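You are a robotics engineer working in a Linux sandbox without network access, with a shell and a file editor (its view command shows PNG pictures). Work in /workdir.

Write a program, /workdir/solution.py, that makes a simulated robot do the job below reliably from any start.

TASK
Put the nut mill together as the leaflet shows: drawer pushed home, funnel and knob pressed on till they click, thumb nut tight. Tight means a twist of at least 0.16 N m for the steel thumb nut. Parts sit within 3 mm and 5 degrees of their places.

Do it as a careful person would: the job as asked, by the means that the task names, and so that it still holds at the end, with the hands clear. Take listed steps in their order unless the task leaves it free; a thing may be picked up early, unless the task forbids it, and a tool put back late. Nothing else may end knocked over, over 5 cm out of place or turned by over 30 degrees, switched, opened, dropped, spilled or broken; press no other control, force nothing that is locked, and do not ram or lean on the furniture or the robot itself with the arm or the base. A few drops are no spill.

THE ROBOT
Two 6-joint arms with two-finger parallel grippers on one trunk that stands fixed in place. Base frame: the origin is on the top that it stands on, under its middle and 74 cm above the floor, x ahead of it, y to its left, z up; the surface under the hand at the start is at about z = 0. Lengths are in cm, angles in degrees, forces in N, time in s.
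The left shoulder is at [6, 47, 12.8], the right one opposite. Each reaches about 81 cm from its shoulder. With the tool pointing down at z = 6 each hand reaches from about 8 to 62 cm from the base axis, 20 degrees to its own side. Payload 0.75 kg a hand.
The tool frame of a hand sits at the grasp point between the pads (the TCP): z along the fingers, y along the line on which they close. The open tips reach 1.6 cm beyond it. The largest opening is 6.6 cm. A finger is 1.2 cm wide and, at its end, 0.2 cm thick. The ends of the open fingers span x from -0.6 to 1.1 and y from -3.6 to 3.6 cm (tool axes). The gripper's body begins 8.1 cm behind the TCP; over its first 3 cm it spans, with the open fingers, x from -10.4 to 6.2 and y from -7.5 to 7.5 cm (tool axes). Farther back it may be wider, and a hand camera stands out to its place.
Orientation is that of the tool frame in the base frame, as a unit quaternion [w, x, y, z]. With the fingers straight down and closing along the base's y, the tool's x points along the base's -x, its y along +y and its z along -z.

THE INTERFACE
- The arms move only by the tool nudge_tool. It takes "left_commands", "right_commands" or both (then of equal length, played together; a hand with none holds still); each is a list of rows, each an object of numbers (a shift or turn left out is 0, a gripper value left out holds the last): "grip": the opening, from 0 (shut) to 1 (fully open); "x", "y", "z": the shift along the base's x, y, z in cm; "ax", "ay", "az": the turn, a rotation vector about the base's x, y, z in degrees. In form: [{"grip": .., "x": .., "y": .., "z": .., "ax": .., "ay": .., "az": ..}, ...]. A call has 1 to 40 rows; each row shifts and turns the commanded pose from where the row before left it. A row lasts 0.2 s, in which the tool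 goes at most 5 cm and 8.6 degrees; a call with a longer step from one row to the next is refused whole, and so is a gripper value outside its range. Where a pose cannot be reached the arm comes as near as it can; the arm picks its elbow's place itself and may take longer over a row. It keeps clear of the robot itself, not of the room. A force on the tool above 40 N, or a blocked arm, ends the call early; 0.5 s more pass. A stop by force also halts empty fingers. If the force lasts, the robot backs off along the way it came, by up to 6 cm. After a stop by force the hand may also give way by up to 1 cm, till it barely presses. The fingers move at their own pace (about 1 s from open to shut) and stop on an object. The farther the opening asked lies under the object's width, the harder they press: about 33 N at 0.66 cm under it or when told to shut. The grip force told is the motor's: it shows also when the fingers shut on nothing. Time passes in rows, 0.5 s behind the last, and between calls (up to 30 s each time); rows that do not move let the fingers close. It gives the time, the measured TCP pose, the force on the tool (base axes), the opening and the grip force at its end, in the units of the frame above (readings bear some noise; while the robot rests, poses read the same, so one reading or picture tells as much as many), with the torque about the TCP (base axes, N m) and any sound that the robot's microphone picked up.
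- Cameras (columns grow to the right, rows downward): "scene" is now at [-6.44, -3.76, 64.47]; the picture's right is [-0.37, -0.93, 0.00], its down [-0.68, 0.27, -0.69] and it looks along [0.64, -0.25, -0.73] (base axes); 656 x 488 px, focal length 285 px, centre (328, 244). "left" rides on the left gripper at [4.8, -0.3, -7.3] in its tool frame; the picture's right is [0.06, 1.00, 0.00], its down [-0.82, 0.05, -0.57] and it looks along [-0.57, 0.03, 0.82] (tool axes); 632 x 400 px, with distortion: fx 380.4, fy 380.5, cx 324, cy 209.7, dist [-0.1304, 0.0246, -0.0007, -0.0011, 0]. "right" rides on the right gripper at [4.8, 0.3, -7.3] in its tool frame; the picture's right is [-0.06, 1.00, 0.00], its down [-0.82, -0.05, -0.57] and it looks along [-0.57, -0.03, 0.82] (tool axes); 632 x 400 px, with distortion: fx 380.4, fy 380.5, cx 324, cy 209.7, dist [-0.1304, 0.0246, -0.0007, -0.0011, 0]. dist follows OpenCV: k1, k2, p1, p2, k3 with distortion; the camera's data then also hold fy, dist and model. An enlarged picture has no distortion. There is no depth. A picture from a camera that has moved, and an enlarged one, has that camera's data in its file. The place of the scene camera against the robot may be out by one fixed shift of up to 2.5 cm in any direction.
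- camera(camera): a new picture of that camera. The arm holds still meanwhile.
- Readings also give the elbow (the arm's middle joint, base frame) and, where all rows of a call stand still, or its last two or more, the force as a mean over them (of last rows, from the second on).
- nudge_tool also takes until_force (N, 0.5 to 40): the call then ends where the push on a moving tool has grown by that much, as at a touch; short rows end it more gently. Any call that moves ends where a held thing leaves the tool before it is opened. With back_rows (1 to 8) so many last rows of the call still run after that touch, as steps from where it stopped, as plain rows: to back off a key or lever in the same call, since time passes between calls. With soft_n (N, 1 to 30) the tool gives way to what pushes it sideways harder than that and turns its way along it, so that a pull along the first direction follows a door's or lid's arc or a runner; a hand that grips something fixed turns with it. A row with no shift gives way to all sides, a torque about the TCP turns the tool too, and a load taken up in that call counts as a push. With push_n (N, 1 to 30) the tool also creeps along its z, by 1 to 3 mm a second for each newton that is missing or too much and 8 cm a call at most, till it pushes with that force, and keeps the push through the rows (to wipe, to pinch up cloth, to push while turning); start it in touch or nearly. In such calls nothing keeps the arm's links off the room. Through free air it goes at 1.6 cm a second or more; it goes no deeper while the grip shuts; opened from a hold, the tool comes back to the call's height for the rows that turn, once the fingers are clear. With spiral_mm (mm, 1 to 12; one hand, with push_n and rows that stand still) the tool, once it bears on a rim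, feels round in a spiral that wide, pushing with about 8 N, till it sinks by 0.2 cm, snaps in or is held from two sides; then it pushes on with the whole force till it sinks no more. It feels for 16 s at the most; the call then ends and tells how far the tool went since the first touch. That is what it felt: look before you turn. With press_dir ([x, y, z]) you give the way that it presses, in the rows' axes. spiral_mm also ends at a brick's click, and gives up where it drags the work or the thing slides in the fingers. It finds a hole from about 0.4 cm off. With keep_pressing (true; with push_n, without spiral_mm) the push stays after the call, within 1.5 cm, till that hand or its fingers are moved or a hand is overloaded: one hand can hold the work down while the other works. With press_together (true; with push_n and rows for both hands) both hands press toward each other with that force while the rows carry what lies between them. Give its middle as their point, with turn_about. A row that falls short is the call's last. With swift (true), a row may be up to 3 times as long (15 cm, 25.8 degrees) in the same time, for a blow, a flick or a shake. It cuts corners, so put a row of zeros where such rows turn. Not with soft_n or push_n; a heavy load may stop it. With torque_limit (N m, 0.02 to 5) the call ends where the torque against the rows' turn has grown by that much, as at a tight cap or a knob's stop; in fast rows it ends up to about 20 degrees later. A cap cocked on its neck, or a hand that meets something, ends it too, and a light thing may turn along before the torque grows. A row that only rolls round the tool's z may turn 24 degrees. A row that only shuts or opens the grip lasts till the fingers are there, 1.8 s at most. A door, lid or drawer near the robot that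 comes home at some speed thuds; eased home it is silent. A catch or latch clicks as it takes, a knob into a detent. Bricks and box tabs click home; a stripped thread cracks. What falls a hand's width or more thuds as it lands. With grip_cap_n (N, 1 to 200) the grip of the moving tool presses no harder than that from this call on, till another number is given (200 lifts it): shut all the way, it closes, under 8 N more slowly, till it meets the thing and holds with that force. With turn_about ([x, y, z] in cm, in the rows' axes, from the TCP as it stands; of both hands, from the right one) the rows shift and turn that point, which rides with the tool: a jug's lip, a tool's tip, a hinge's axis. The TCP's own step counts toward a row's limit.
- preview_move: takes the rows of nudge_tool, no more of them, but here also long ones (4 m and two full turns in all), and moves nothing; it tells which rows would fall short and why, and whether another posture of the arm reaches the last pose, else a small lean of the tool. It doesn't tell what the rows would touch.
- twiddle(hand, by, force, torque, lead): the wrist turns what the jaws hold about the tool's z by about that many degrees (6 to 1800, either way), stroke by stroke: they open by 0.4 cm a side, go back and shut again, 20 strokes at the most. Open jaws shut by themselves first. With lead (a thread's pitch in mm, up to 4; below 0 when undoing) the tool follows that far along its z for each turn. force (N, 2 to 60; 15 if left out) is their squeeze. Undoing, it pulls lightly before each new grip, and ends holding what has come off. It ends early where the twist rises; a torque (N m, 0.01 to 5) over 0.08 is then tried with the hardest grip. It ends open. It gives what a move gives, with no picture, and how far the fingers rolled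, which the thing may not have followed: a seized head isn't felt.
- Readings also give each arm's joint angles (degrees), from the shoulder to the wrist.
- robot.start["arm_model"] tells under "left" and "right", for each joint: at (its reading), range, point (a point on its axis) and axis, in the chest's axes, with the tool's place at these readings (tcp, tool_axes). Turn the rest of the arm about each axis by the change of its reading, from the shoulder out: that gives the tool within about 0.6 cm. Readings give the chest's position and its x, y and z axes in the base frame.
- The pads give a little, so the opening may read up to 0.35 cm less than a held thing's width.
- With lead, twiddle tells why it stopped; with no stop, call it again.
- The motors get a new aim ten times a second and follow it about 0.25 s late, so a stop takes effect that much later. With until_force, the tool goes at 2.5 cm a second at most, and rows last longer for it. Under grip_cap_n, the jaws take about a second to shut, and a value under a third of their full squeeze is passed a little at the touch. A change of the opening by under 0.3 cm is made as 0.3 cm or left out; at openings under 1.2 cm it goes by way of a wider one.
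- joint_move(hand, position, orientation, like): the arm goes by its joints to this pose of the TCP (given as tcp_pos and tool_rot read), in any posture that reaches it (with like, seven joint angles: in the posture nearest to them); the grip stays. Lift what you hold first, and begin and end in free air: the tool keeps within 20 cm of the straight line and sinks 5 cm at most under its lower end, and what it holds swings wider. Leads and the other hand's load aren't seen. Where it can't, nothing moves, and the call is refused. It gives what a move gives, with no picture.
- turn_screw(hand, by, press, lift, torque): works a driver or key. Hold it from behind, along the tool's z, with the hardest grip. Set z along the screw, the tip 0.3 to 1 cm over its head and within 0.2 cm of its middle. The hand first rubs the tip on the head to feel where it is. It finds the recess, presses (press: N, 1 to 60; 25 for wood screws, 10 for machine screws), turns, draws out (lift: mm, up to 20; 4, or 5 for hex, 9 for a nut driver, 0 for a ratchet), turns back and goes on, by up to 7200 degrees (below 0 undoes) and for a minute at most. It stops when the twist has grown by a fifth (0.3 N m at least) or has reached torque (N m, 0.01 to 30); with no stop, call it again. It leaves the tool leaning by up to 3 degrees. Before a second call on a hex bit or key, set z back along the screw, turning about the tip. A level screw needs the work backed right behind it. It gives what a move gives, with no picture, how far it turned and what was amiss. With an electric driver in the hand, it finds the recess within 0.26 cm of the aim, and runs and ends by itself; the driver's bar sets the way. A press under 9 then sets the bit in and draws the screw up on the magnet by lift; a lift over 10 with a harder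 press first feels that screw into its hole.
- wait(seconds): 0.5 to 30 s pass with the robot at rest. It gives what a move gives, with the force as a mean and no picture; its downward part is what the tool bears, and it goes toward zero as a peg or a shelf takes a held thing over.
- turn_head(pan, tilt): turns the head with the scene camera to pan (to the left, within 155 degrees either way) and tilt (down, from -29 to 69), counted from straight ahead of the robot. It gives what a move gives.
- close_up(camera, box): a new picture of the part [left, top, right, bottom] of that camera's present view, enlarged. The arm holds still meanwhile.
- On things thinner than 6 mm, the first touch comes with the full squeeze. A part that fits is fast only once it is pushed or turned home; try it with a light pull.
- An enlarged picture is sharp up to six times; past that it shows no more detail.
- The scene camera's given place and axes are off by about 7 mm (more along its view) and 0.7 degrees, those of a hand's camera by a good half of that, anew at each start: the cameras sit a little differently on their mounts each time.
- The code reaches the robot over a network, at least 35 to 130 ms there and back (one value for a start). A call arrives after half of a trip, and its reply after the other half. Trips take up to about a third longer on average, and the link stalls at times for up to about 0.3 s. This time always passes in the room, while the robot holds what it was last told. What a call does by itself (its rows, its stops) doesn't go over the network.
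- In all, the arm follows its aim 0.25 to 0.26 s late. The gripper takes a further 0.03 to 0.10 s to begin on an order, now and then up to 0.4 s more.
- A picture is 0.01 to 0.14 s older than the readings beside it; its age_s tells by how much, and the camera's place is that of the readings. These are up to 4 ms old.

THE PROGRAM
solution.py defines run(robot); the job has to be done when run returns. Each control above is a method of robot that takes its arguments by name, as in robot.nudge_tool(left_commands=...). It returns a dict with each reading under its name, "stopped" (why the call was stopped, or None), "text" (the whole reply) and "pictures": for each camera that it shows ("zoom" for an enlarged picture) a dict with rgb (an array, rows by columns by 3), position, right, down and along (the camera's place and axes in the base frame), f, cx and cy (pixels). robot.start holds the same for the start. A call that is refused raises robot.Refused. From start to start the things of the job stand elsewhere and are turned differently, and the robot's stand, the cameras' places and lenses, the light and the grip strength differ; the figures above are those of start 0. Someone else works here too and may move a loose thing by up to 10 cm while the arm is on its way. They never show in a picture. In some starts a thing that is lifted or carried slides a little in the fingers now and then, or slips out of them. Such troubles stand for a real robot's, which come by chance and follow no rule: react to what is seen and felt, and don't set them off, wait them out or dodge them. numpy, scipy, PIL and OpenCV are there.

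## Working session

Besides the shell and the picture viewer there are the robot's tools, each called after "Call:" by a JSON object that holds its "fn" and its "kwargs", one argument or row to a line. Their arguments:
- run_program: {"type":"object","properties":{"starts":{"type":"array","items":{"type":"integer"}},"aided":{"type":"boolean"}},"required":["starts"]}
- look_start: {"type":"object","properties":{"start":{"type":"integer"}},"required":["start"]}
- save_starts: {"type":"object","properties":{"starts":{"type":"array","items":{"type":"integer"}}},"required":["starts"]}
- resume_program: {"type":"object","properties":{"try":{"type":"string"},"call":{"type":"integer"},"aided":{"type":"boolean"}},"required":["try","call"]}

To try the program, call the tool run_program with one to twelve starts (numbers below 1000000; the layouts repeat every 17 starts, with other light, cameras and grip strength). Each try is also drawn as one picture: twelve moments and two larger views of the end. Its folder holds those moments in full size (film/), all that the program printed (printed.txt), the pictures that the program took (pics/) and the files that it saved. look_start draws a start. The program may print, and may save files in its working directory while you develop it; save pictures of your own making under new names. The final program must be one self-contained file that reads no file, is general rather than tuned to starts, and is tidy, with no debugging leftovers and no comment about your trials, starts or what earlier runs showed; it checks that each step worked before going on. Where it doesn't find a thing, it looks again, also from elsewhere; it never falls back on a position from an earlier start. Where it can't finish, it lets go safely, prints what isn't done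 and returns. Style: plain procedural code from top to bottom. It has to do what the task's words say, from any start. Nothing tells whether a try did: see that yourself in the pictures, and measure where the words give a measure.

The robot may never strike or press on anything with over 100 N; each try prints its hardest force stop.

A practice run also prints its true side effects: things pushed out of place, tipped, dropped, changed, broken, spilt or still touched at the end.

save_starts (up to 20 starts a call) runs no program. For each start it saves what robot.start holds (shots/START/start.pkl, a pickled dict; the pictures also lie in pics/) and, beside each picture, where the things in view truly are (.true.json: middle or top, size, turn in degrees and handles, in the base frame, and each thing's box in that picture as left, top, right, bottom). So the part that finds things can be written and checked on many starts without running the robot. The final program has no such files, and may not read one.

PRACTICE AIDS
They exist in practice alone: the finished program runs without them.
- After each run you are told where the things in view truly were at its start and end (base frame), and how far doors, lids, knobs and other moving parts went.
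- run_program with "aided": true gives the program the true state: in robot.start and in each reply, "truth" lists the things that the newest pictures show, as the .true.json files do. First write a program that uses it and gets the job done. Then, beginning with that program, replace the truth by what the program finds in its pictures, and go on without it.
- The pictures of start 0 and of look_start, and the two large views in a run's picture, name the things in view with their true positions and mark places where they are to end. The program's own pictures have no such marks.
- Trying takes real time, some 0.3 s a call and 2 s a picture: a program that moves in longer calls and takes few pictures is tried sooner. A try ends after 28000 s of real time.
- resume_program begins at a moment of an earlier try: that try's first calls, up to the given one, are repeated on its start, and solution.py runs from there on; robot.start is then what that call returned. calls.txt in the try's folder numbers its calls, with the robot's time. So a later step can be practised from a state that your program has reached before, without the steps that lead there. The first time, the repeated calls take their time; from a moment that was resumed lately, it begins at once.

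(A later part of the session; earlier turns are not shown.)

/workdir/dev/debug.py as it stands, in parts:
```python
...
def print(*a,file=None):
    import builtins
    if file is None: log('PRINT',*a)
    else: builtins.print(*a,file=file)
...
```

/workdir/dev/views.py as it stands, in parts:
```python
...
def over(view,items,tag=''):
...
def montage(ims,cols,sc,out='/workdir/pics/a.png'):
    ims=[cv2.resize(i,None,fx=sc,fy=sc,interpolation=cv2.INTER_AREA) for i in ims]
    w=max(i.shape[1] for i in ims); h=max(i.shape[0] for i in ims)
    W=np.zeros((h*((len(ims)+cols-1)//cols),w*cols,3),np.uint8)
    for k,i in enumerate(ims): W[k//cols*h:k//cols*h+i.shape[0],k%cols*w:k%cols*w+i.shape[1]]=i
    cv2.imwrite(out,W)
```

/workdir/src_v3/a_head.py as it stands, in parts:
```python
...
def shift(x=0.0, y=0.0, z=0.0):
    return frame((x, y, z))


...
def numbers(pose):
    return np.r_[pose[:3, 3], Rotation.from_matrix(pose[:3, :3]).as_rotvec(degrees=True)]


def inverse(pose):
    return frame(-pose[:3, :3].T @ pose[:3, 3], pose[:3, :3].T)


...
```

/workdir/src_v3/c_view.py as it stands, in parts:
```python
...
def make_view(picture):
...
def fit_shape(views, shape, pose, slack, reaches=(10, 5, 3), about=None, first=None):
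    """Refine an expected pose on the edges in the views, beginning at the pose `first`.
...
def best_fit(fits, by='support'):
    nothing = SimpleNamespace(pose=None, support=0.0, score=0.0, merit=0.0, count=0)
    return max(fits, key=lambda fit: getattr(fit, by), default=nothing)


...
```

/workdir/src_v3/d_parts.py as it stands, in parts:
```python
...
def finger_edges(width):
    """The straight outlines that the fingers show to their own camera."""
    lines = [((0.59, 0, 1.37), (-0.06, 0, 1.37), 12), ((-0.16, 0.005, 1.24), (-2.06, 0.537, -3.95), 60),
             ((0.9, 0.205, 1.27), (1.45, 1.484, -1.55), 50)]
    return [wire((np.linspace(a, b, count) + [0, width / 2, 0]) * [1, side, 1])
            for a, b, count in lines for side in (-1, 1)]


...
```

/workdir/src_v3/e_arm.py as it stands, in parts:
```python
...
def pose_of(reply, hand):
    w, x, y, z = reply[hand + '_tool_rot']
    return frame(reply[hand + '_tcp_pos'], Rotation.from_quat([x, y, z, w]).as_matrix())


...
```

```bash
cd /workdir && cat dev/hooks.py dev/debug.py dev/sm.sh dev/mk.sh dev/views.py dev/ov.py dev/load.py; head -60 runs/039_start44/printed.txt
```

```text
def wrap_fn(name,after=None,before=None):
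    f=globals()[name]
    def g(*a,**k):
        if before: before(*a,**k)
        r=f(*a,**k)
        if after: after(r,*a,**k)
        return r
    globals()[name]=g
def f2(v): return ' '.join('%.2f'%x for x in np.ravel(v))
def rel(name):
    t=DBG.truth.get(name)
    if t is None: return None
    m=truth_pose(DBG.truth['mill']); return f2(numbers(inverse(upright(SEATS[name],SEATS[name][2,3]))@inverse(m)@truth_pose(t))[[0,1,2,5]]),t['tilt']
def _near(f,view,name,pose,radius,yaws=None,sink=0):
    if radius!=1.5: return
    if f.pose is None: return log('fit_near',name,'none')
    log('fit_near',name,round(f.support,2),f.count,f2(numbers(inverse(pose)@f.pose)[[0,1,2,5]]),'o',overlay(view,[(SHAPES[name],f.pose)],name)); save_view(view,name=name,pose=pose,kind='near')
wrap_fn('fit_near',_near)
def _grip0(arm): DBG.grip=arm.grip
def _grip(f,arm):
    v=DBG.views[-1]; P=PADS
    log('grip',arm.held,'w',opening(arm),round(f.support,2),f.count,f2(numbers(inverse(P)@inverse(v.tool)@f.pose@inverse(DBG.grip)@P)),'o',overlay(v,[(SHAPES[arm.held],f.pose)],'grip '+arm.held)); save_view(v,name=arm.held,grip=DBG.grip,kind='grip',w=opening(arm))
wrap_fn('measure_grip',_grip,_grip0)
def _glide(r,arm,goal,*a,**k):
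    if DBG.verbose: log('  g',f2(moved(tool(arm),(0,0,TIP))-moved(goal,(0,0,TIP))),'z %.2f'%moved(tool(arm),(0,0,TIP))[2],'F',' '.join('%.0f'%x for x in force(arm)),'w',opening(arm))
def _adv(r,arm,goal,way,step,**k): log(' advance',r,DBG.calls-DBG.a0,f2((tool(arm)-goal)[:3,3]),'F',f2(force(arm)),'part z %.2f'%(tool(arm)@arm.grip)[2,3] if arm.held else '')
def _adv0(*a,**k): DBG.a0=DBG.calls
wrap_fn('advance',_adv,_adv0)
def _fm0(job,view,h): DBG.m0=job.mill
def _fm(ok,job,view,h):
    b=view.blockers; view.blockers=b+things_in_sight(job)[1:]; f=fit_shape([view],mill_shape(job),job.mill,[.01,.01,.01,0,0,.01],(3,))
    log('mill',view.camera,ok,round(f.support,2),f.count,f2(numbers(inverse(DBG.m0)@job.mill)[[0,1,5]]),'o',overlay(view,[(mill_shape(job),job.mill)],'mill')); view.blockers=b
    if not ok: save_view(view,name='mill',pose=job.mill,kind='mill',place=dict(job.place),fitted=list(job.fitted))
wrap_fn('follow_mill',_fm,_fm0)
DBG.verbose=False
wrap_fn('glide',_glide)
def _s0(*a,**k): DBG.s0=DBG.calls
def _settle(r,arm,goal,point=(0,0,TIP),**k): log(' settle',r,DBG.calls-DBG.s0,f2(moved(tool(arm),point)-moved(goal,point)))
wrap_fn('settle',_settle,_s0)
def _v(x):
    def f(*a,**k): DBG.verbose=x
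    return f
for n in ('lead_on','press_on','lead_drawer_in'): wrap_fn(n,_v(False),_v(True))
wrap_fn('take',None,lambda arm,name,g:log('take',arm.hand,name,'cost',g.cost,np.round(angles_for(arm,arm.job.place[name]@g.pose))))
wrap_fn('plan_relay',lambda r,job,name:log('relay',name,r[0].hand,f2(r[2][:2,3]),round(heading(r[2])),'margin',job.margin) if r else log('NOWAY relay',name,job.margin))
def _rw(r,arm,angle,step,**k):
    if step!=22: log(' roll',r,round(angles_now(arm)[5]),arm.job.reply['right_moment'][2],f2(moved(inverse(arm.job.mill),tool(arm)[:3,3])),'F',f2(force(arm)),opening(arm))
wrap_fn('roll_wrist',_rw)
wrap_fn('peck',lambda r,arm,line:log('peck',arm.held,r,'%.2f'%height_over(arm,line)))
def _rc(f,job,view,about,slack):
    log('crank',view.camera,round(f.support,2),f.count,f2(numbers(inverse(job.mill@SEATS['crank'])@f.pose)),'o',overlay(view,[(SHAPES['crank'],f.pose)],'crank'))
wrap_fn('refit_crank',_rc)
def _lm(r,job,name,least):
    v=DBG.views[-1]; p=job.place.get(name,job.mill@SEATS[name]); f=fit_shape([v],SHAPES[name],p,[.01,.01,.01,0,0,.01],(3,)); save_view(v,name=name,pose=p,kind='seat',mill=job.mill,place=dict(job.place))
    log('SEAT',name,r if r is None else round(r,2),'sup',round(f.support,2),f2(numbers(inverse(job.mill@SEATS[name])@p)),'true',rel(name),'o',overlay(v,[(SHAPES[name],p)],name))
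wrap_fn('look_at_mill',_lm)
DBG.t0=_time.time()
def _m0(job,name): dump_job(job,name); log('=====',name,'t',job.reply['time'],round(_time.time()-DBG.t0))
wrap_fn('mount',None,_m0)
wrap_fn('calibrate_arm',lambda r,arm,count:log('cal',arm.hand,len(arm.sightings),f2(arm.unknowns)))
_assemble=assemble
def assemble(job):
    if not RESUME: return _assemble(job)
    global get_ready,mount
    old=load_job(job.robot); vars(job).update(vars(old)); job.left.job=job.right.job=job; job.reply={**job.reply,**job.robot.start}
    get_ready=lambda job:None; m=mount
    mount=lambda job,name: None if name in job.fitted else m(job,name)
    _assemble(job)
_make_arm=make_arm
def make_arm(job,hand): return None if RESUME else _make_arm(job,hand)

def _sp(f,job,view,name,patch):
    DBG.sp.append('%s %.2f'%(name,f.support)); 
    if view.id not in DBG.saved: DBG.saved.add(view.id); save_view(view,name='',kind='spot',patch=patch,place=dict(job.place),mill=job.mill)
    if f.support>.5: DBG.sp[-1]+='@%d(%.0f,%.0f)'%(view.id,*f.pose[:2,3])
DBG.sp=[]; DBG.saved=set()
wrap_fn('spot_part',_sp)
def _sps0(job,view,look): DBG.sp=[]; DBG.before=set(job.place); DBG.c0=_time.process_time(); save_view(view,name='',kind='wide',place=dict(job.place),mill=job.mill)
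def _sps(r,job,view,look):
    log('spot',view.camera,view.id,'cpu %.0f'%(_time.process_time()-DBG.c0),[s for s in DBG.sp if '@' in s],'missing',missing_parts(job),'o',overlay(view,[(SHAPES[n],p) for n,p in job.place.items()],'spot'))
    if 'mill' in DBG.truth:
        fix=job.mill@inverse(truth_pose(DBG.truth['mill']))
        for n in set(job.place)-DBG.before:
            if n in DBG.truth:
                e=numbers(inverse(fix@truth_pose(DBG.truth[n]))@job.place[n]); e[5]=wrap(e[5],PERIOD[n] or 1e-3)
                if np.hypot(*e[:2])>.6 or abs(e[5])>4: log('OFF',n,f2(e))
wrap_fn('spot_parts',_sps,_sps0)
def _mc(r,job):
    v=job.overview; im=v.rgb[...,::-1].astype(np.uint8).copy()
    for p,u in zip(job.clutter,pixels(v,job.clutter)): cv2.circle(im,tuple(np.round(u).astype(int).tolist()),1,(0,int(max(0,255-p[2]*12)),255),-1)
    DBG.n+=1; cv2.imwrite('o%03d.jpg'%DBG.n,im); log('clutter',len(job.clutter),'o',DBG.n); save_view(v,name='',kind='over',place=dict(job.place),mill=job.mill)
wrap_fn('map_clutter',_mc)
def _cp(r,arm,goal):
    if r is None: log('NOWAY',arm.hand,f2(angles_now(arm)),'->',f2(goal)); dump_job(arm.job,'noway')
wrap_fn('clear_path',_cp)
def _som0(job,view): DBG.before=set(job.place); DBG.c0=_time.process_time(); save_view(view,name='',kind='onmill',place=dict(job.place),mill=job.mill)
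def _som(r,job,view): log('ONMILL',view.id,'cpu %.0f'%(_time.process_time()-DBG.c0),{n:(f2(moved(inverse(job.mill),job.place[n][:3,3])),round(lean(job.place[n]))) for n in set(job.place)-DBG.before},'o',overlay(view,[(SHAPES[n],job.place[n]) for n in set(job.place)-DBG.before],'onmill'))
wrap_fn('spot_on_mill',_som,_som0)


# ======== development hooks (not part of the final program)
import pickle, time as _time
np.set_printoptions(precision=3, suppress=True, linewidth=220)
NAMES={'red mill body':'mill','wooden mill drawer':'drawer','toothed ring':'ring','brass bush':'bush','grinding cone':'cone','iron crank':'crank','black washer':'washer','cream feed funnel':'funnel','wooden crank knob':'knob','steel thumb nut':'nut'}
DBG=SimpleNamespace(n=0,calls=0,truth={},job=None,views=[])
def truth_pose(t):
    n=NAMES[t['name']]; z=t['foot_top_z'][0]
    if n=='mill': return standing(*t['centre'][:2],t['yaw']+90,z)@shift(3.9)
    if n=='drawer': return standing(*t['centre'][:2],t['yaw']+90,z)@shift(-3.6)
    return standing(*t['centre'][:2],t['yaw'],z)@shift(-4.05*(n=='crank'))
def note_truth(reply):
    for t in reply.get('truth') or []:
        if t['name'] in NAMES:
            n=NAMES[t['name']]; o=DBG.truth.get(n); j=DBG.job
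            if o and j and np.linalg.norm(np.subtract(o['centre'],t['centre']))>.45 and n not in (j.left.held,j.right.held) and not (n in j.place and np.linalg.norm(j.place[n][:3,3]-truth_pose(t)[:3,3])<1.5):
                log('MOVED',n,o['centre'],t['centre'],'tilt',t['tilt'])
            DBG.truth[n]=t
def log(*a):
    with open('log.txt','a') as f: print('[%d]'%DBG.calls,*a,file=f)
_call=call
def call(job,control,**k):
    DBG.job=job; r=_call(job,control,**k); DBG.calls+=1; note_truth(r)
    with open('calls.pkl','ab') as f: pickle.dump((control,k,{a:b for a,b in r.items() if a not in ('pictures','truth')}),f)
    extra=[l for l in r['text'].split('\n') if l and not l.startswith(('time:','left_','right_','chest','head pan','right joints','left joints','stops so far'))]
    if (extra and control not in ('camera','close_up')) or r['stopped']: log(control,'TEXT',r['stopped'],extra)
    return r
_photograph=photograph
def photograph(job,camera,box=None):
    v=_photograph(job,camera,box); v.id=DBG.calls; v.camera=camera; v.given=v.pose.copy(); DBG.views.append(v); DBG.views[:]=DBG.views[-3:]
    return v
def overlay(view,items,tag):
    im=np.clip(255*(view.rgb/255)**.75,0,255).astype(np.uint8)
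    for shape,pose in items:
        e=visible_edges(view,shape,pose,gap=4)
        if len(e.point)<1: continue
        find_edges(e,3); m,t=misfit(e,e.spots,1.0)
        for u,mm,tt in zip(e.spots,m,t):
            x,y=np.round(u).astype(int); im[y:y+2,x:x+2]=(0,255,0) if abs(mm)<1.5 and tt>.02 else (255,0,255)
    DBG.n+=1; cv2.putText(im,'%d [%d] %s'%(DBG.n,view.id,tag),(3,16),0,.55,(255,255,0),1)
    cv2.imwrite('o%03d.jpg'%DBG.n,im[...,::-1]); return DBG.n
def save_view(view,**k):
    d={a:b for a,b in vars(view).items() if a not in ('soft','rgb','free')}; d['rgb']=view.rgb.astype(np.uint8); d['free']=view.free.astype(np.uint8)
    import zlib; open('v%04d.pkz'%view.id,'wb').write(zlib.compress(pickle.dumps({**k,'view':d,'truth':DBG.truth}),1))
run2=run
def print(*a,file=None):
    import builtins
    if file is None: log('PRINT',*a)
    else: builtins.print(*a,file=file)
def run(robot):
    try: note_truth(robot.start); run2(robot)
    except BaseException:
        import traceback; t=traceback.format_exc(); log(t[-700:]); import builtins; builtins.print(t[-100:])

def dump_job(job,tag):
    import copy,zlib,base64
    j=copy.copy(job); j.robot=None; j.reply={k:v for k,v in job.reply.items() if k not in ('pictures','truth')}
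    strip=lambda v:SimpleNamespace(**{k:x for k,x in vars(v).items() if k not in ('rgb','soft','free')})
    j.overview=strip(job.overview)
    for h in ('left','right'):
        a=copy.copy(getattr(job,h)); a.job=j; a.lens=strip(a.lens); setattr(j,h,a)
    open('job_%s_%d.txt'%(tag,DBG.calls),'w').write(base64.b64encode(zlib.compress(pickle.dumps((j,DBG.truth,DBG.calls)))).decode())
def load_job(robot):
    import zlib,base64
    job,DBG.truth,DBG.calls=pickle.loads(zlib.decompress(base64.b64decode(RESUME))); job.robot=robot; return job
RESUME=None
#!/bin/bash
# short summary of runs: sm.sh RUN
for d in /workdir/runs/$1*; do echo "--- $(basename $d)"; grep -E "PRINT|ONMILL|OFF|MOVED|NOWAY|TEXT|Error|peck.*False" $d/log.txt | grep -vE "heard: snap'\]|torque grew|MOVED drawer.*3.7\].*3.7\]|MOVED bush.*7.2\]|TEXT stopped.*left the tool" | sed 's/  */ /g; s/the \(right\|left\) arm was stopped: stopped//; s/; the commanded pose is now the measured one//' | cut -c1-150 | uniq -f1 -c | sed 's/^ *1 //'; grep "SEAT knob" $d/log.txt | tail -1 | cut -c1-120; done
#!/bin/bash
cd /workdir; cat src/*.py > solution.py; for f in "$@"; do cat dev/$f.py >> solution.py; done; python3 -m py_compile solution.py && wc -l solution.py
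exec(open('/workdir/dev/load.py').read())
import zlib
np.set_printoptions(precision=2, suppress=True, linewidth=220)
def load_view(f):
    d=pickle.loads(zlib.decompress(open(f,'rb').read())); v=SimpleNamespace(**d.pop('view'))
    for shape,_ in v.blockers:
        for s in shape:
            if not hasattr(s,'middle'): e=s.corners if s.kind=='screen' else s.rows[:,:3]; s.middle=(e.min(0)+e.max(0))/2; s.radius=np.linalg.norm(np.ptp(e,axis=0))/2+.2
    v.rgb=v.rgb.astype(np.float32); v.free=v.free.astype(np.float32); v.soft=cv2.GaussianBlur(v.rgb,(0,0),1.0); return v,SimpleNamespace(**d)
def over(view,items,tag=''):
    im=np.clip(255*(view.rgb/255)**.75,0,255).astype(np.uint8)
    for shape,pose in items:
        e=visible_edges(view,shape,pose,gap=4)
        if len(e.point)<1: continue
        find_edges(e,3); m,t=misfit(e,e.spots,1.0)
        for u,mm,tt in zip(e.spots,m,t):
            x,y=np.round(u).astype(int); im[y:y+2,x:x+2]=(0,255,0) if abs(mm)<1.5 and tt>.02 else (255,0,255)
    cv2.putText(im,tag,(3,16),0,.55,(255,255,0),1); return im[...,::-1].copy()
def montage(ims,cols,sc,out='/workdir/pics/a.png'):
    ims=[cv2.resize(i,None,fx=sc,fy=sc,interpolation=cv2.INTER_AREA) for i in ims]
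    w=max(i.shape[1] for i in ims); h=max(i.shape[0] for i in ims)
    W=np.zeros((h*((len(ims)+cols-1)//cols),w*cols,3),np.uint8)
    for k,i in enumerate(ims): W[k//cols*h:k//cols*h+i.shape[0],k%cols*w:k%cols*w+i.shape[1]]=i
    cv2.imwrite(out,W)
import sys,cv2,numpy as np,glob
# usage: ov.py rundir cols scale ids...   (o-number overlays, or pNNN for pics/NNN_*.png, fN for film)
d,cols,sc=glob.glob('/workdir/runs/'+sys.argv[1]+'*')[0],int(sys.argv[2]),float(sys.argv[3]); ims=[]
for a in sys.argv[4:]:
    if '-' in a: ids=range(int(a.split('-')[0]),int(a.split('-')[1])+1)
    else: ids=[a]
    for i in ids:
        f=d+'/o%03d.jpg'%int(i) if str(i)[0].isdigit() else glob.glob(d+'/pics/%03d_*.png'%int(i[1:]))[0] if i[0]=='p' else sorted(glob.glob(d+'/film/*'))[int(i[1:])]
        im=cv2.imread(f)
        if im is not None: ims.append(cv2.resize(im,None,fx=sc,fy=sc,interpolation=cv2.INTER_AREA if sc<1 else cv2.INTER_CUBIC))
w=max(i.shape[1] for i in ims); h=max(i.shape[0] for i in ims)
W=np.zeros((h*((len(ims)+cols-1)//cols),w*cols,3),np.uint8)
for k,i in enumerate(ims): W[k//cols*h:k//cols*h+i.shape[0],k%cols*w:k%cols*w+i.shape[1]]=i
cv2.imwrite('/workdir/pics/a.png',W)
import glob,pickle,time,sys,json
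for f in sorted(glob.glob('/workdir/src/*.py')): exec(compile(open(f).read(),f,'exec'))
exec(open('/workdir/dev/vis.py').read().split('\n',2)[2])
```

```bash
cd /workdir && ls runs/039_start44 | head -20; ls runs/039_start44/pics | head -40; head -50 runs/039_start44/log.txt | cut -c1-200; head -40 runs/039_start44/calls.txt | cut -c1-150; grep -h "^.*cal \(right\|left\)" runs/03[39]*/log.txt | cut -c1-200
```

```text
calls.pkl
calls.txt
film
film.png
job_bush_173.txt
job_cone_358.txt
job_crank_465.txt
job_drawer_73.txt
job_funnel_411.txt
job_knob_769.txt
job_nut_635.txt
job_ring_283.txt
job_washer_499.txt
job_washer_521.txt
log.txt
o001.jpg
o002.jpg
o003.jpg
o004.jpg
o005.jpg
000_left.json
000_left.png
000_right.json
000_right.png
000_scene.json
000_scene.png
010_scene.json
010_scene.png
011_zoom.json
011_zoom.png
012_zoom.json
012_zoom.png
013_scene.json
013_scene.png
014_scene.json
014_scene.png
017_right.json
017_right.png
020_right.json
020_right.png
023_right.json
023_right.png
027_right.json
027_right.png
030_right.json
030_right.png
033_right.json
033_right.png
037_right.json
037_right.png
040_right.json
040_right.png
042_right.json
042_right.png
045_right.json
045_right.png
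047_zoom.json
047_zoom.png
048_scene.json
048_scene.png
[12] clutter 3016 o 1
[35] cal right 9 0.00 -0.01 0.13 -0.03 0.20 -0.00 0.44 0.10 0.10 0.01 0.53 -0.71 -0.12 -0.26 0.17 -0.67 -1.09 1.79 -0.41 1.05 0.38
[48] spot scene 40 cpu 9 ['drawer 0.80@41(21,3)', 'ring 0.89@43(43,14)', 'funnel 0.81@44(45,-33)', 'crank 0.84@44(46,-44)', 'crank 0.85@44(46,-44)', 'bush 0.51@45(28,-43)', 'knob 0.92@45(28,-43)', 'nu
[48] clutter 2923 o 3
[65] cal left 6 0.80 -0.16 -0.11 -0.07 0.52 -0.02 -0.33 0.11 -0.25 0.30 -0.09 -0.11 -0.64 -0.48 -0.69 1.53 1.56 0.44 -0.00 0.00 -0.00
[71] spot right 69 cpu 0 ['bush 0.83@71(46,-19)'] missing [] o 4
[73] clutter 2947 o 5
[73] ===== drawer t 177.2 149
[73] relay bush right 12.01 -3.00 -60 margin 0.6
[73] take right bush cost 1.0 [  29.   38.   76.   16.   72. -113.]
[75] fit_near bush 0.87 360 0.04 0.16 -0.01 0.00 o 6
[79]  settle True 2 -0.05 -0.07 -0.11
[80]  advance True 1 0.07 -0.04 0.04 F 0.70 0.40 4.40 
[86]  settle False 6 0.12 -0.07 0.16
[89] grip bush w 1.46 0.88 308 -0.03 -0.22 -0.07 0.25 0.25 0.18 o 7
[91] grip bush w 1.46 0.89 305 -0.01 -0.00 0.01 0.03 -0.00 -0.00 o 8
[95]  advance True 4 -0.01 0.04 -0.14 F 0.30 0.90 3.80 part z 0.86
[99]  advance False 4 0.05 0.04 0.09 F -0.30 1.30 -0.80 part z 0.09
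[101] take right drawer cost 0.0 [ 72.  38.  69.   0.  73. -84.]
[104] fit_near drawer 0.74 779 0.24 -0.12 0.12 0.20 o 9
[109]  settle True 3 -0.03 0.01 -0.17
[112]  advance True 3 -0.08 -0.13 -0.37 F -3.50 -8.70 1.40 
[117]  settle False 5 -0.06 -0.09 -0.15
[120] grip drawer w 1.21 0.69 453 0.07 -0.21 -0.12 0.10 -0.82 -0.81 o 10
[122] grip drawer w 1.21 0.72 460 -0.03 -0.02 0.10 -0.26 4.00 -0.26 o 11
[124] mill scene True 0.92 584 -0.00 0.01 0.05 o 12
[125]   g -0.00 -0.08 -0.07 z 4.01 F -0 1 3 w 1.21
[127]  settle True 2 0.04 -0.05 -0.10
[128]   g 0.05 0.00 -0.07 z 3.71 F -3 -6 -1 w 1.21
[129]   g -0.06 0.03 -0.08 z 3.70 F -5 -5 1 w 1.21
[130]   g -0.39 0.08 -0.03 z 3.74 F -7 -8 -2 w 1.21
[131]   g -0.38 0.13 -0.02 z 3.75 F -10 -6 0 w 1.21
[132]   g 0.49 0.01 0.01 z 3.76 F -2 2 -2 w 1.21
[132]  advance False 5 -0.81 0.14 -0.01 F -2.10 2.50 -2.30 part z 1.44
[133]   g 0.49 -0.04 -0.01 z 3.76 F 4 7 -2 w 1.21
[136]  settle True 3 0.04 0.02 0.01
[137]   g 0.09 0.12 -0.05 z 3.73 F -3 -6 -2 w 1.21
[138]   g 0.12 -0.00 -0.08 z 3.70 F -3 -7 -2 w 1.21
[139]   g -0.05 0.02 -0.04 z 3.74 F -4 -6 -2 w 1.21
[140]   g 0.09 0.01 -0.06 z 3.72 F -3 -6 -2 w 1.21
[140]  advance True 4 0.14 0.01 -0.06 F -3.00 -6.10 -1.70 part z 1.40
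[141]   g 0.02 0.12 -0.06 z 3.70 F -4 -6 -0 w 1.21
[142]   g 0.16 0.14 -0.07 z 3.69 F -5 -6 -1 w 1.21
[143]   g 0.17 0.11 -0.09 z 3.67 F -4 -5 -1 w 1.21
[144]   g 0.04 -0.02 -0.12 z 3.63 F -5 -6 -2 w 1.21
[145]   g 0.03 -0.01 -0.11 z 3.62 F -6 -5 -0 w 1.21
[145]  advance True 5 0.08 -0.00 -0.16 F -5.50 -4.70 -0.50 part z 1.30
[149] mill scene True 0.93 831 -0.01 0.00 0.01 o 13
[149] SEAT drawer 5.68 sup 0.91 -5.68 -0.10 0.00 0.00 0.00 -0.11 true ('-5.57 -0.26 0.04 0.00', 0) o 14
[154]  settle True 2 0.03 -0.02 -0.14
1 1.0 s nudge_tool
2 3.8 s nudge_tool
3 5.4 s nudge_tool
4 6.5 s nudge_tool
5 9.3 s nudge_tool
6 11.3 s nudge_tool
7 12.4 s turn_head
8 12.5 s camera
9 12.6 s close_up
10 13.3 s close_up
11 13.6 s camera
12 13.7 s camera
13 17.4 s nudge_tool
14 18.6 s nudge_tool
15 18.7 s camera
16 19.9 s nudge_tool
17 20.2 s camera
18 27.3 s nudge_tool
19 27.4 s camera
20 36.3 s nudge_tool
21 39.5 s nudge_tool
22 39.6 s camera
23 48.1 s nudge_tool
24 48.2 s camera
25 56.4 s nudge_tool
26 56.5 s camera
27 65.4 s nudge_tool
28 69.4 s nudge_tool
29 69.5 s camera
30 77.2 s nudge_tool
31 77.3 s camera
32 80.6 s nudge_tool
33 80.7 s camera
34 86.9 s nudge_tool
35 87.0 s camera
36 90.8 s nudge_tool
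37 90.9 s close_up
38 91.2 s camera
39 91.3 s camera
40 91.4 s close_up
[35] cal right 9 -0.01 -0.02 -0.20 0.06 -0.32 -0.00 -0.06 -0.50 -0.96 -0.05 -0.04 0.23 -0.03 0.33 -0.09 -0.27 -0.16 2.04 1.31 1.66 0.07
[68] cal left 6 -0.70 -0.47 0.08 -0.03 0.13 -0.00 -0.20 -0.09 -0.97 -0.26 0.41 -0.30 0.13 1.85 -1.49 3.47 2.49 2.56 0.00 0.00 -0.00
[33] cal right 9 0.00 0.02 -0.25 -0.01 -0.35 0.00 -0.10 0.19 -0.87 0.37 -0.02 -0.18 0.11 0.26 0.03 -0.90 -0.07 -3.29 -0.08 -1.68 -0.24
[64] cal left 6 0.61 -0.19 -0.07 0.04 -0.08 -0.01 0.21 -0.20 0.36 -0.20 0.18 -0.08 -0.22 0.44 -0.25 0.46 1.25 2.31 -0.00 0.00 -0.00
[95] cal right 9 0.00 0.02 -0.22 0.00 -0.42 0.00 -0.09 0.19 -0.87 0.35 -0.04 -0.19 0.11 0.27 0.14 -0.91 -0.15 -3.27 -0.10 -1.69 -0.26
[127] cal left 6 0.20 -0.20 0.06 0.03 0.00 0.00 0.20 -0.17 0.36 -0.11 0.31 -0.06 0.28 0.25 0.31 0.05 0.70 2.76 -0.00 0.00 -0.00
[34] cal right 9 -0.01 -0.00 -0.21 0.09 -0.06 -0.00 -0.65 0.46 0.81 0.33 0.06 -0.17 -0.01 0.30 -0.55 -0.08 0.33 1.35 0.79 0.44 0.31
[64] cal left 6 -0.10 -0.15 -0.04 -0.03 -0.00 0.00 -0.03 0.31 -0.43 -0.29 -0.13 0.20 0.37 0.05 -0.04 -0.70 -0.15 -0.31 0.00 0.00 -0.00
[34] cal right 9 -0.02 -0.00 -0.05 0.11 -0.17 -0.00 -0.15 0.08 0.14 -0.55 0.07 0.12 0.11 0.09 0.22 -0.79 -1.13 1.23 1.76 0.31 -0.33
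[63] cal left 6 1.01 -0.11 0.04 -0.07 0.73 -0.03 0.06 0.06 0.31 -0.02 -0.04 -0.18 -0.93 -0.66 -0.40 1.47 1.47 0.84 -0.00 0.00 0.00
[36] cal right 9 0.00 0.00 -0.15 0.18 -0.11 0.00 -0.04 0.17 -0.38 0.27 -0.15 0.13 0.07 0.11 -0.05 -1.31 0.50 2.04 -0.11 -0.09 -0.57
[68] cal left 6 1.30 -0.12 0.00 -0.14 0.09 -0.01 -0.31 -0.17 -0.16 0.04 -0.21 -0.26 0.08 0.08 -0.19 -0.93 2.90 0.39 -0.00 0.00 -0.00
[35] cal right 9 0.02 -0.02 -0.12 0.02 -0.30 -0.00 0.02 0.22 0.71 -0.10 -0.21 -0.35 -0.17 0.18 0.23 1.27 1.04 -0.69 -1.91 2.01 -0.37
[66] cal left 6 -0.86 0.20 -0.12 -0.07 0.15 0.02 -0.16 0.30 -0.33 0.23 -0.12 -0.06 0.63 -0.41 -0.22 -2.12 -0.39 0.55 0.00 -0.00 0.00
[33] cal right 9 -0.00 -0.00 -0.07 0.12 0.06 -0.00 0.15 0.17 -0.43 0.31 -0.19 0.19 0.04 -0.08 0.01 -0.73 -0.01 1.76 0.47 0.43 -0.32
[67] cal left 6 -0.48 -0.60 -0.16 0.08 -0.17 -0.02 0.33 -0.00 -0.21 -0.03 0.25 -0.13 -0.76 0.83 -0.50 2.99 -1.10 -2.31 0.00 0.00 -0.00
[35] cal right 9 0.01 -0.00 -0.13 0.03 -0.31 -0.00 0.05 0.17 0.75 0.18 -0.23 0.41 -0.08 0.33 -0.03 0.92 -1.01 -1.55 -0.65 0.51 0.20
[68] cal left 6 -0.89 0.18 0.09 -0.00 -0.15 0.03 0.16 -0.03 -0.08 -0.23 0.16 -0.44 1.21 0.13 0.15 -2.87 -2.09 4.84 0.00 -0.00 -0.00
[36] cal right 9 -0.02 0.00 -0.33 -0.07 -0.05 0.00 0.02 0.01 0.57 0.01 -0.60 0.17 0.18 0.01 -0.19 -2.45 -1.57 1.67 1.61 -0.05 -0.69
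[68] cal left 6 2.03 -0.26 -0.13 -0.01 -0.02 -0.01 -0.22 -0.24 -0.02 0.25 0.12 -0.35 0.32 -0.49 0.51 -2.38 1.07 0.34 -0.00 0.00 -0.00
[36] cal right 9 -0.00 -0.00 -0.10 0.20 -0.12 -0.00 -0.24 -0.04 -0.27 0.08 0.09 0.01 -0.04 0.01 0.12 0.40 0.08 -2.75 0.06 0.03 0.38
[69] cal left 6 -0.27 -0.25 -0.11 -0.05 0.11 -0.02 -0.12 0.20 -0.02 -0.07 0.09 -0.23 -0.50 0.22 -0.47 2.08 0.66 1.13 0.00 0.00 -0.00
[36] cal right 9 0.03 -0.00 -0.15 0.19 -0.29 0.00 -0.21 0.02 -0.26 -0.34 0.20 0.41 -0.22 -0.03 0.29 2.32 1.52 -1.78 -3.10 0.14 0.41
[68] cal left 6 -2.28 0.07 -0.08 -0.02 -0.02 0.02 -0.16 0.47 0.46 -0.06 -0.20 -0.15 0.55 0.45 -0.58 -0.30 -1.60 -6.27 0.00 -0.00 -0.00
[35] cal right 9 0.00 0.01 -0.24 0.02 -0.12 0.00 -0.02 -0.33 0.02 0.04 -0.32 0.18 0.18 -0.11 0.27 -2.13 -1.17 1.69 -0.33 -1.41 -0.89
[67] cal left 6 0.50 -0.46 -0.11 -0.17 0.18 -0.01 0.05 -0.21 -0.70 0.07 0.25 -0.18 0.01 -0.58 0.22 -1.12 -1.16 -2.45 0.00 0.00 -0.00
[33] cal right 9 0.00 0.02 -0.31 -0.05 -0.44 0.00 -0.10 0.19 -0.89 0.36 -0.00 -0.18 0.12 0.23 0.09 -0.83 -0.07 -3.27 -0.16 -1.68 -0.26
[66] cal left 6 0.47 -0.34 -0.08 -0.01 -0.07 -0.01 0.22 -0.20 0.36 -0.18 0.21 -0.07 -0.06 0.24 -0.00 0.33 1.29 2.50 -0.00 0.00 -0.00
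[33] cal right 9 -0.00 -0.00 -0.06 0.16 0.07 0.00 0.15 0.17 -0.45 0.33 -0.17 0.19 0.05 -0.05 -0.01 -0.74 0.00 1.83 0.48 0.40 -0.39
[66] cal left 6 -0.75 -0.61 -0.16 0.07 -0.08 -0.02 0.31 -0.00 -0.22 -0.02 0.40 -0.10 -0.54 1.07 -0.91 2.95 -0.95 -1.94 0.00 0.00 -0.00
[35] cal right 9 -0.00 -0.01 -0.21 0.06 -0.20 -0.00 -0.54 0.33 -0.03 0.28 0.08 0.06 -0.04 0.06 0.09 -0.32 -0.21 1.99 0.26 1.52 -0.28
[68] cal left 6 0.36 -0.61 -0.06 0.12 -0.16 -0.02 0.22 0.16 0.43 0.45 0.48 0.16 -0.54 0.84 -0.07 3.40 2.10 1.97 0.00 0.00 -0.00
[35] cal right 9 0.03 0.01 0.03 0.09 -0.11 0.00 -0.00 -0.16 -0.28 -0.50 0.05 -0.18 -0.06 -0.21 0.73 0.10 0.22 -1.19 -2.81 -0.44 -0.53
[67] cal left 6 0.25 0.03 -0.05 -0.02 -0.04 0.01 0.61 0.05 -0.72 0.12 0.37 0.17 0.34 0.40 -0.31 -0.80 2.66 1.22 -0.00 -0.00 -0.00
[34] cal right 9 -0.01 -0.01 -0.10 0.20 -0.14 -0.00 0.18 -0.11 0.25 0.29 -0.16 0.03 -0.07 0.04 -0.06 1.72 -0.43 -2.42 0.86 0.74 0.85
[66] cal left 6 -0.01 0.28 -0.20 -0.17 0.00 0.03 -0.23 0.22 0.10 -0.36 0.11 -0.21 1.58 -0.19 -0.45 -4.12 1.97 -0.33 0.00 -0.00 -0.00
[34] cal right 9 0.01 0.02 -0.24 -0.00 -0.34 0.00 0.40 0.02 0.50 0.02 -0.23 -0.13 0.08 0.19 0.15 -0.86 -0.09 -3.29 -0.71 -1.87 -0.21
[67] cal left 6 0.37 -0.32 -0.13 0.00 -0.02 -0.01 -0.13 0.15 0.38 0.35 0.11 -0.06 -0.01 0.27 -0.19 0.37 1.35 2.57 -0.00 0.00 -0.00
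[35] cal right 9 -0.01 -0.01 -0.25 0.15 -0.05 -0.00 0.08 0.58 -0.05 0.35 -0.18 0.11 0.07 0.28 -0.58 -0.15 0.34 1.36 1.12 0.72 -0.29
[66] cal left 6 -0.17 -0.19 -0.14 -0.05 -0.06 0.01 0.09 0.02 -0.44 -0.12 0.05 0.52 0.42 0.17 -0.27 -0.70 -0.02 -0.36 0.00 0.00 -0.00
[36] cal right 9 -0.01 -0.01 -0.35 -0.05 -0.34 -0.00 0.37 0.57 -0.60 0.35 -0.11 0.15 -0.05 0.21 -0.09 -0.72 -0.90 -1.57 0.42 1.39 0.20
[69] cal left 6 0.74 -0.22 -0.13 -0.03 0.04 -0.02 -0.17 -0.37 -0.76 -0.08 -0.10 -0.29 -0.41 -0.08 -0.06 0.35 0.25 -2.08 -0.00 0.00 -0.00
[35] cal right 9 0.00 -0.01 0.13 -0.03 0.20 -0.00 0.44 0.10 0.10 0.01 0.53 -0.71 -0.12 -0.26 0.17 -0.67 -1.09 1.79 -0.41 1.05 0.38
[65] cal left 6 0.80 -0.16 -0.11 -0.07 0.52 -0.02 -0.33 0.11 -0.25 0.30 -0.09 -0.11 -0.64 -0.48 -0.69 1.53 1.56 0.44 -0.00 0.00 -0.00
[34] cal right 9 0.01 0.00 -0.20 0.06 -0.10 0.00 -0.29 -0.05 -0.76 0.02 -0.23 0.30 -0.03 0.08 -0.12 -1.28 0.52 2.12 -0.55 0.01 0.01
[66] cal left 6 1.50 -0.16 -0.05 -0.09 0.10 -0.01 0.02 0.18 -0.28 0.30 -0.13 0.06 -0.05 -0.20 0.12 -0.84 2.79 0.31 0.00 0.00 -0.00
[34] cal right 9 0.02 -0.01 -0.01 0.16 -0.31 -0.00 0.24 0.04 -0.60 0.50 0.20 0.29 -0.22 0.20 0.29 1.22 1.05 -0.65 -2.51 0.83 0.28
[65] cal left 6 -0.56 0.41 -0.04 -0.06 0.18 0.02 -0.25 -0.09 -0.28 -0.15 0.08 -0.48 0.22 -0.23 -0.48 -1.91 -0.40 0.17 0.00 -0.00 0.00
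[35] cal right 9 -0.02 -0.01 -0.15 0.08 -0.18 -0.00 0.09 0.20 0.11 0.06 -0.53 0.29 0.07 -0.03 0.37 -0.78 -0.59 0.14 1.67 0.62 -0.09
[68] cal left 6 -0.58 -0.05 -0.11 0.00 -0.00 0.01 -0.08 -0.03 0.21 -0.05 -0.06 -0.05 0.39 0.37 -0.45 -1.28 -1.19 1.87 0.00 0.00 -0.00
```

```bash
cd /workdir && cat dev/vis.py | head -30; cat runs/039_start44/pics/017_right.json; cat > dev/t24.py <<'EOF'
exec(open('/workdir/dev/views.py').read())
from PIL import Image
def calls_of(d):
    out=[]
    with open(d+'/calls.pkl','rb') as f:
        while True:
            try: out.append(pickle.load(f))
            except EOFError: return out
def pic(f):
    j=json.load(open(f[:-4]+'.json')); j['rgb']=np.array(Image.open(f).convert('RGB')); return j
ims=[]
for d in sorted(glob.glob('/workdir/runs/'+sys.argv[1]+'*')):
    cs=calls_of(d)
    for hand in ('right','left'):
        idx=[i for i,c in enumerate(cs[:80]) if c[0]=='camera' and c[1]['camera']==hand]
        if not idx: continue
        i=idx[0]; r=cs[i][2]
        f=sorted(glob.glob(d+'/pics/*_%s.png'%hand))[1]
        v=make_view(pic(f)); w=cs[i-1][2][hand+'_gripper_width']
        v.pose=inverse(pose_of(cs[i-1][2],hand))@v.pose
        shape=finger_edges(w)
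        fits=[fit_shape([v], shape, np.eye(4), [0.5] * 3 + [0.6] * 3, (20, 14, 8, 5, 3, 3), about=v.pose, first=shift(x, y)) for x in (-0.4, 0, 0.4) for y in (-0.4, 0, 0.4)]
        fit=best_fit(fits)
        print(d[-11:],hand,w,'%.2f'%fit.support,'%.2f'%fit.score,numbers(inverse(v.pose)@inverse(fit.pose)@v.pose),np.sort([x.support for x in fits]))
        if hand=='right' or fit.support<.8: ims.append(over(v,[(shape,fit.pose)],d[-7:]+hand+' %.2f'%fit.support)[150:])
montage(ims[:15],3,.8)
EOF
export OMP_NUM_THREADS=1 OPENBLAS_NUM_THREADS=1; python3 dev/t24.py 039
```

```text
import sys,pickle
for f in ('a_head','b_solid','c_view'): exec(open('/workdir/src/%s.py'%f).read())
from PIL import Image
np.set_printoptions(precision=3, suppress=True, linewidth=200)
def draw(view,items,scale=1,gain=1.0,crop=None):
    im=np.clip(view.rgb*gain,0,255).astype(np.uint8)
    im=cv2.resize(im,None,fx=scale,fy=scale,interpolation=cv2.INTER_CUBIC) if scale!=1 else im.copy()
    allp=[]
    for shape,pose in items:
        e=visible_edges(view,shape,pose,gap=4)
        if len(e.point)<1: continue
        find_edges(e,3); m,t=misfit(e,e.spots,1.0); allp.append(e.spots)
        for u,mm,tt in zip(e.spots,m,t):
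            col=(0,255,0) if abs(mm)<1.5 and tt>.02 else (255,0,255)
            x,y=np.round((u+.5)*scale-.5).astype(int); im[max(y,0):y+(2 if scale>1 else 1),max(x,0):x+(2 if scale>1 else 1)]=col
    if crop and allp:
        p=np.vstack(allp)*scale; c=(p.min(0)+p.max(0))/2; h=max((p.max(0)-p.min(0)).max()/2*1.2,40)
        M=np.array([[crop/2/h,0,crop/2-c[0]*crop/2/h],[0,crop/2/h,crop/2-c[1]*crop/2/h]])
        im=cv2.warpAffine(im,M,(crop,crop),flags=cv2.INTER_AREA)
    return im
def sheet(ims,path,cols=3,labels=None):
    w=max(i.shape[1] for i in ims); h=max(i.shape[0] for i in ims)
    W=np.zeros((h*((len(ims)+cols-1)//cols),w*cols,3),np.uint8)
    for k,i in enumerate(ims):
        i=i.copy()
        if labels: cv2.putText(i,str(labels[k]),(3,14),0,.45,(255,255,0),1)
        W[k//cols*h:k//cols*h+i.shape[0],k%cols*w:k%cols*w+i.shape[1]]=i
    Image.fromarray(W).save(path)
def dimfit(make,P,free,groups,slack,rounds=4,reach=(8,5,3,3),psig=0.3,verbose=True):
    """groups: list of [views,pose]; fits dims + per-group poses"""
{"position": [25.08, -32.76, 40.06], "right": [-0.8386, 0.5447, 0.004], "down": [0.4499, 0.6886, 0.5688], "along": [0.3071, 0.4789, -0.8225], "f": 380.4, "cx": 324.0, "cy": 209.7, "fy": 380.5, "dist": [-0.1304, 0.0246, -0.0007, -0.0011, 0], "model": "radial", "age_s": 0.055}039_start24 right 4.61 1.00 0.98 [ 0.    0.18 -0.97  0.29 -0.18 -0.18] [0.71 0.72 0.77 0.91 0.91 0.91 1.   1.   1.  ]
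039_start24 left 4.61 0.98 0.94 [ 0.16 -0.25  0.28 -0.16  0.37 -0.11] [0.39 0.49 0.51 0.54 0.61 0.98 0.98 0.98 0.98]
039_start32 right 4.59 1.00 0.93 [ 0.06  0.15 -0.48  0.22 -0.33  0.15] [0.5  0.56 0.67 0.89 0.89 1.   1.   1.   1.  ]
039_start32 left 4.59 1.00 0.97 [ 0.29  0.14 -0.14  0.05  0.42 -0.19] [0.28 0.54 0.54 0.71 1.   1.   1.   1.   1.  ]
039_start38 right 4.6 1.00 0.93 [-0.59  0.29 -0.09  0.22 -0.12  0.1 ] [0.23 0.31 0.38 0.44 0.5  0.58 0.6  1.   1.  ]
039_start38 left 4.6 1.00 0.95 [0.1  0.29 0.5  0.42 0.54 0.15] [0.29 0.38 0.38 0.38 0.56 1.   1.   1.   1.  ]
039_start39 right 4.58 0.98 0.92 [ 0.03 -0.09 -0.27 -0.32 -0.31 -0.28] [0.53 0.54 0.55 0.56 0.57 0.7  0.98 0.98 0.98]
039_start39 left 4.58 0.70 0.65 [ 0.53 -0.16  0.23  0.14  0.31  0.2 ] [0.2  0.23 0.26 0.31 0.32 0.54 0.55 0.7  0.7 ]
039_start40 right 4.6 0.99 0.94 [ 0.22 -0.14  0.11  0.29 -0.33  0.12] [0.5  0.54 0.54 0.57 0.99 0.99 0.99 0.99 0.99]
039_start40 left 4.6 0.92 0.82 [-0.37  0.33  0.14 -0.34  0.25 -0.26] [0.33 0.36 0.4  0.54 0.55 0.9  0.92 0.92 0.92]
039_start41 right 4.61 0.99 0.96 [ 0.51  0.05  0.5   0.11 -0.41 -0.1 ] [0.25 0.4  0.51 0.6  0.61 0.62 0.62 0.99 0.99]
039_start41 left 4.61 0.99 0.94 [-0.11  0.12  0.33  0.24  0.23 -0.03] [0.4  0.47 0.54 0.59 0.66 0.99 0.99 0.99 0.99]
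039_start42 right 4.6 0.97 0.93 [ 0.04  0.56 -0.09  0.54 -0.24  0.1 ] [0.4  0.49 0.53 0.54 0.6  0.62 0.91 0.97 0.97]
039_start42 left 4.6 0.94 0.82 [ 0.04  0.19 -0.32 -0.11  0.3   0.57] [0.52 0.54 0.56 0.7  0.7  0.71 0.94 0.94 0.94]
039_start43 right 4.61 0.98 0.90 [ 0.36  0.55 -0.71  0.4  -0.26  0.06] [0.4  0.41 0.54 0.57 0.59 0.89 0.89 0.98 0.98]
039_start43 left 4.61 0.97 0.92 [-0.29 -0.28 -0.71 -0.02  0.15 -0.28] [0.34 0.35 0.39 0.39 0.49 0.7  0.7  0.97 0.97]
039_start44 right 4.61 0.98 0.92 [ 0.69  0.29 -0.2  -0.16 -0.46  0.31] [0.25 0.3  0.31 0.37 0.49 0.53 0.57 0.87 0.98]
039_start44 left 4.61 0.98 0.93 [-0.36  0.23 -0.14  0.39  0.3  -0.06] [0.5  0.54 0.54 0.59 0.7  0.98 0.98 0.98 0.98]
039_start45 right 4.6 0.99 0.91 [-0.29 -0.01 -0.73 -0.04 -0.38  0.38] [0.17 0.29 0.39 0.6  0.71 0.71 0.99 0.99 0.99]
039_start45 left 4.6 0.96 0.87 [ 0.14  0.14 -0.28  0.28  0.1   0.  ] [0.51 0.53 0.56 0.68 0.89 0.96 0.96 0.96 0.96]
039_start46 right 4.59 1.00 0.95 [ 0.3   0.07 -0.58  0.37 -0.03  0.27] [0.29 0.32 0.51 0.55 0.75 0.76 0.83 1.   1.  ]
039_start46 left 4.59 0.99 0.93 [-0.21 -0.1  -0.25 -0.15  0.61 -0.44] [0.61 0.62 0.66 0.71 0.9  0.99 0.99 0.99 0.99]
039_start47 right 4.6 1.00 0.97 [ 0.04  0.24  0.06 -0.01 -0.69  0.35] [0.41 0.45 0.46 0.57 0.59 1.   1.   1.   1.  ]
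039_start47 left 4.6 0.97 0.91 [-0.09  0.08  0.3  -0.07 -0.01 -0.17] [0.36 0.37 0.49 0.97 0.97 0.97 0.97 0.97 0.97]
```

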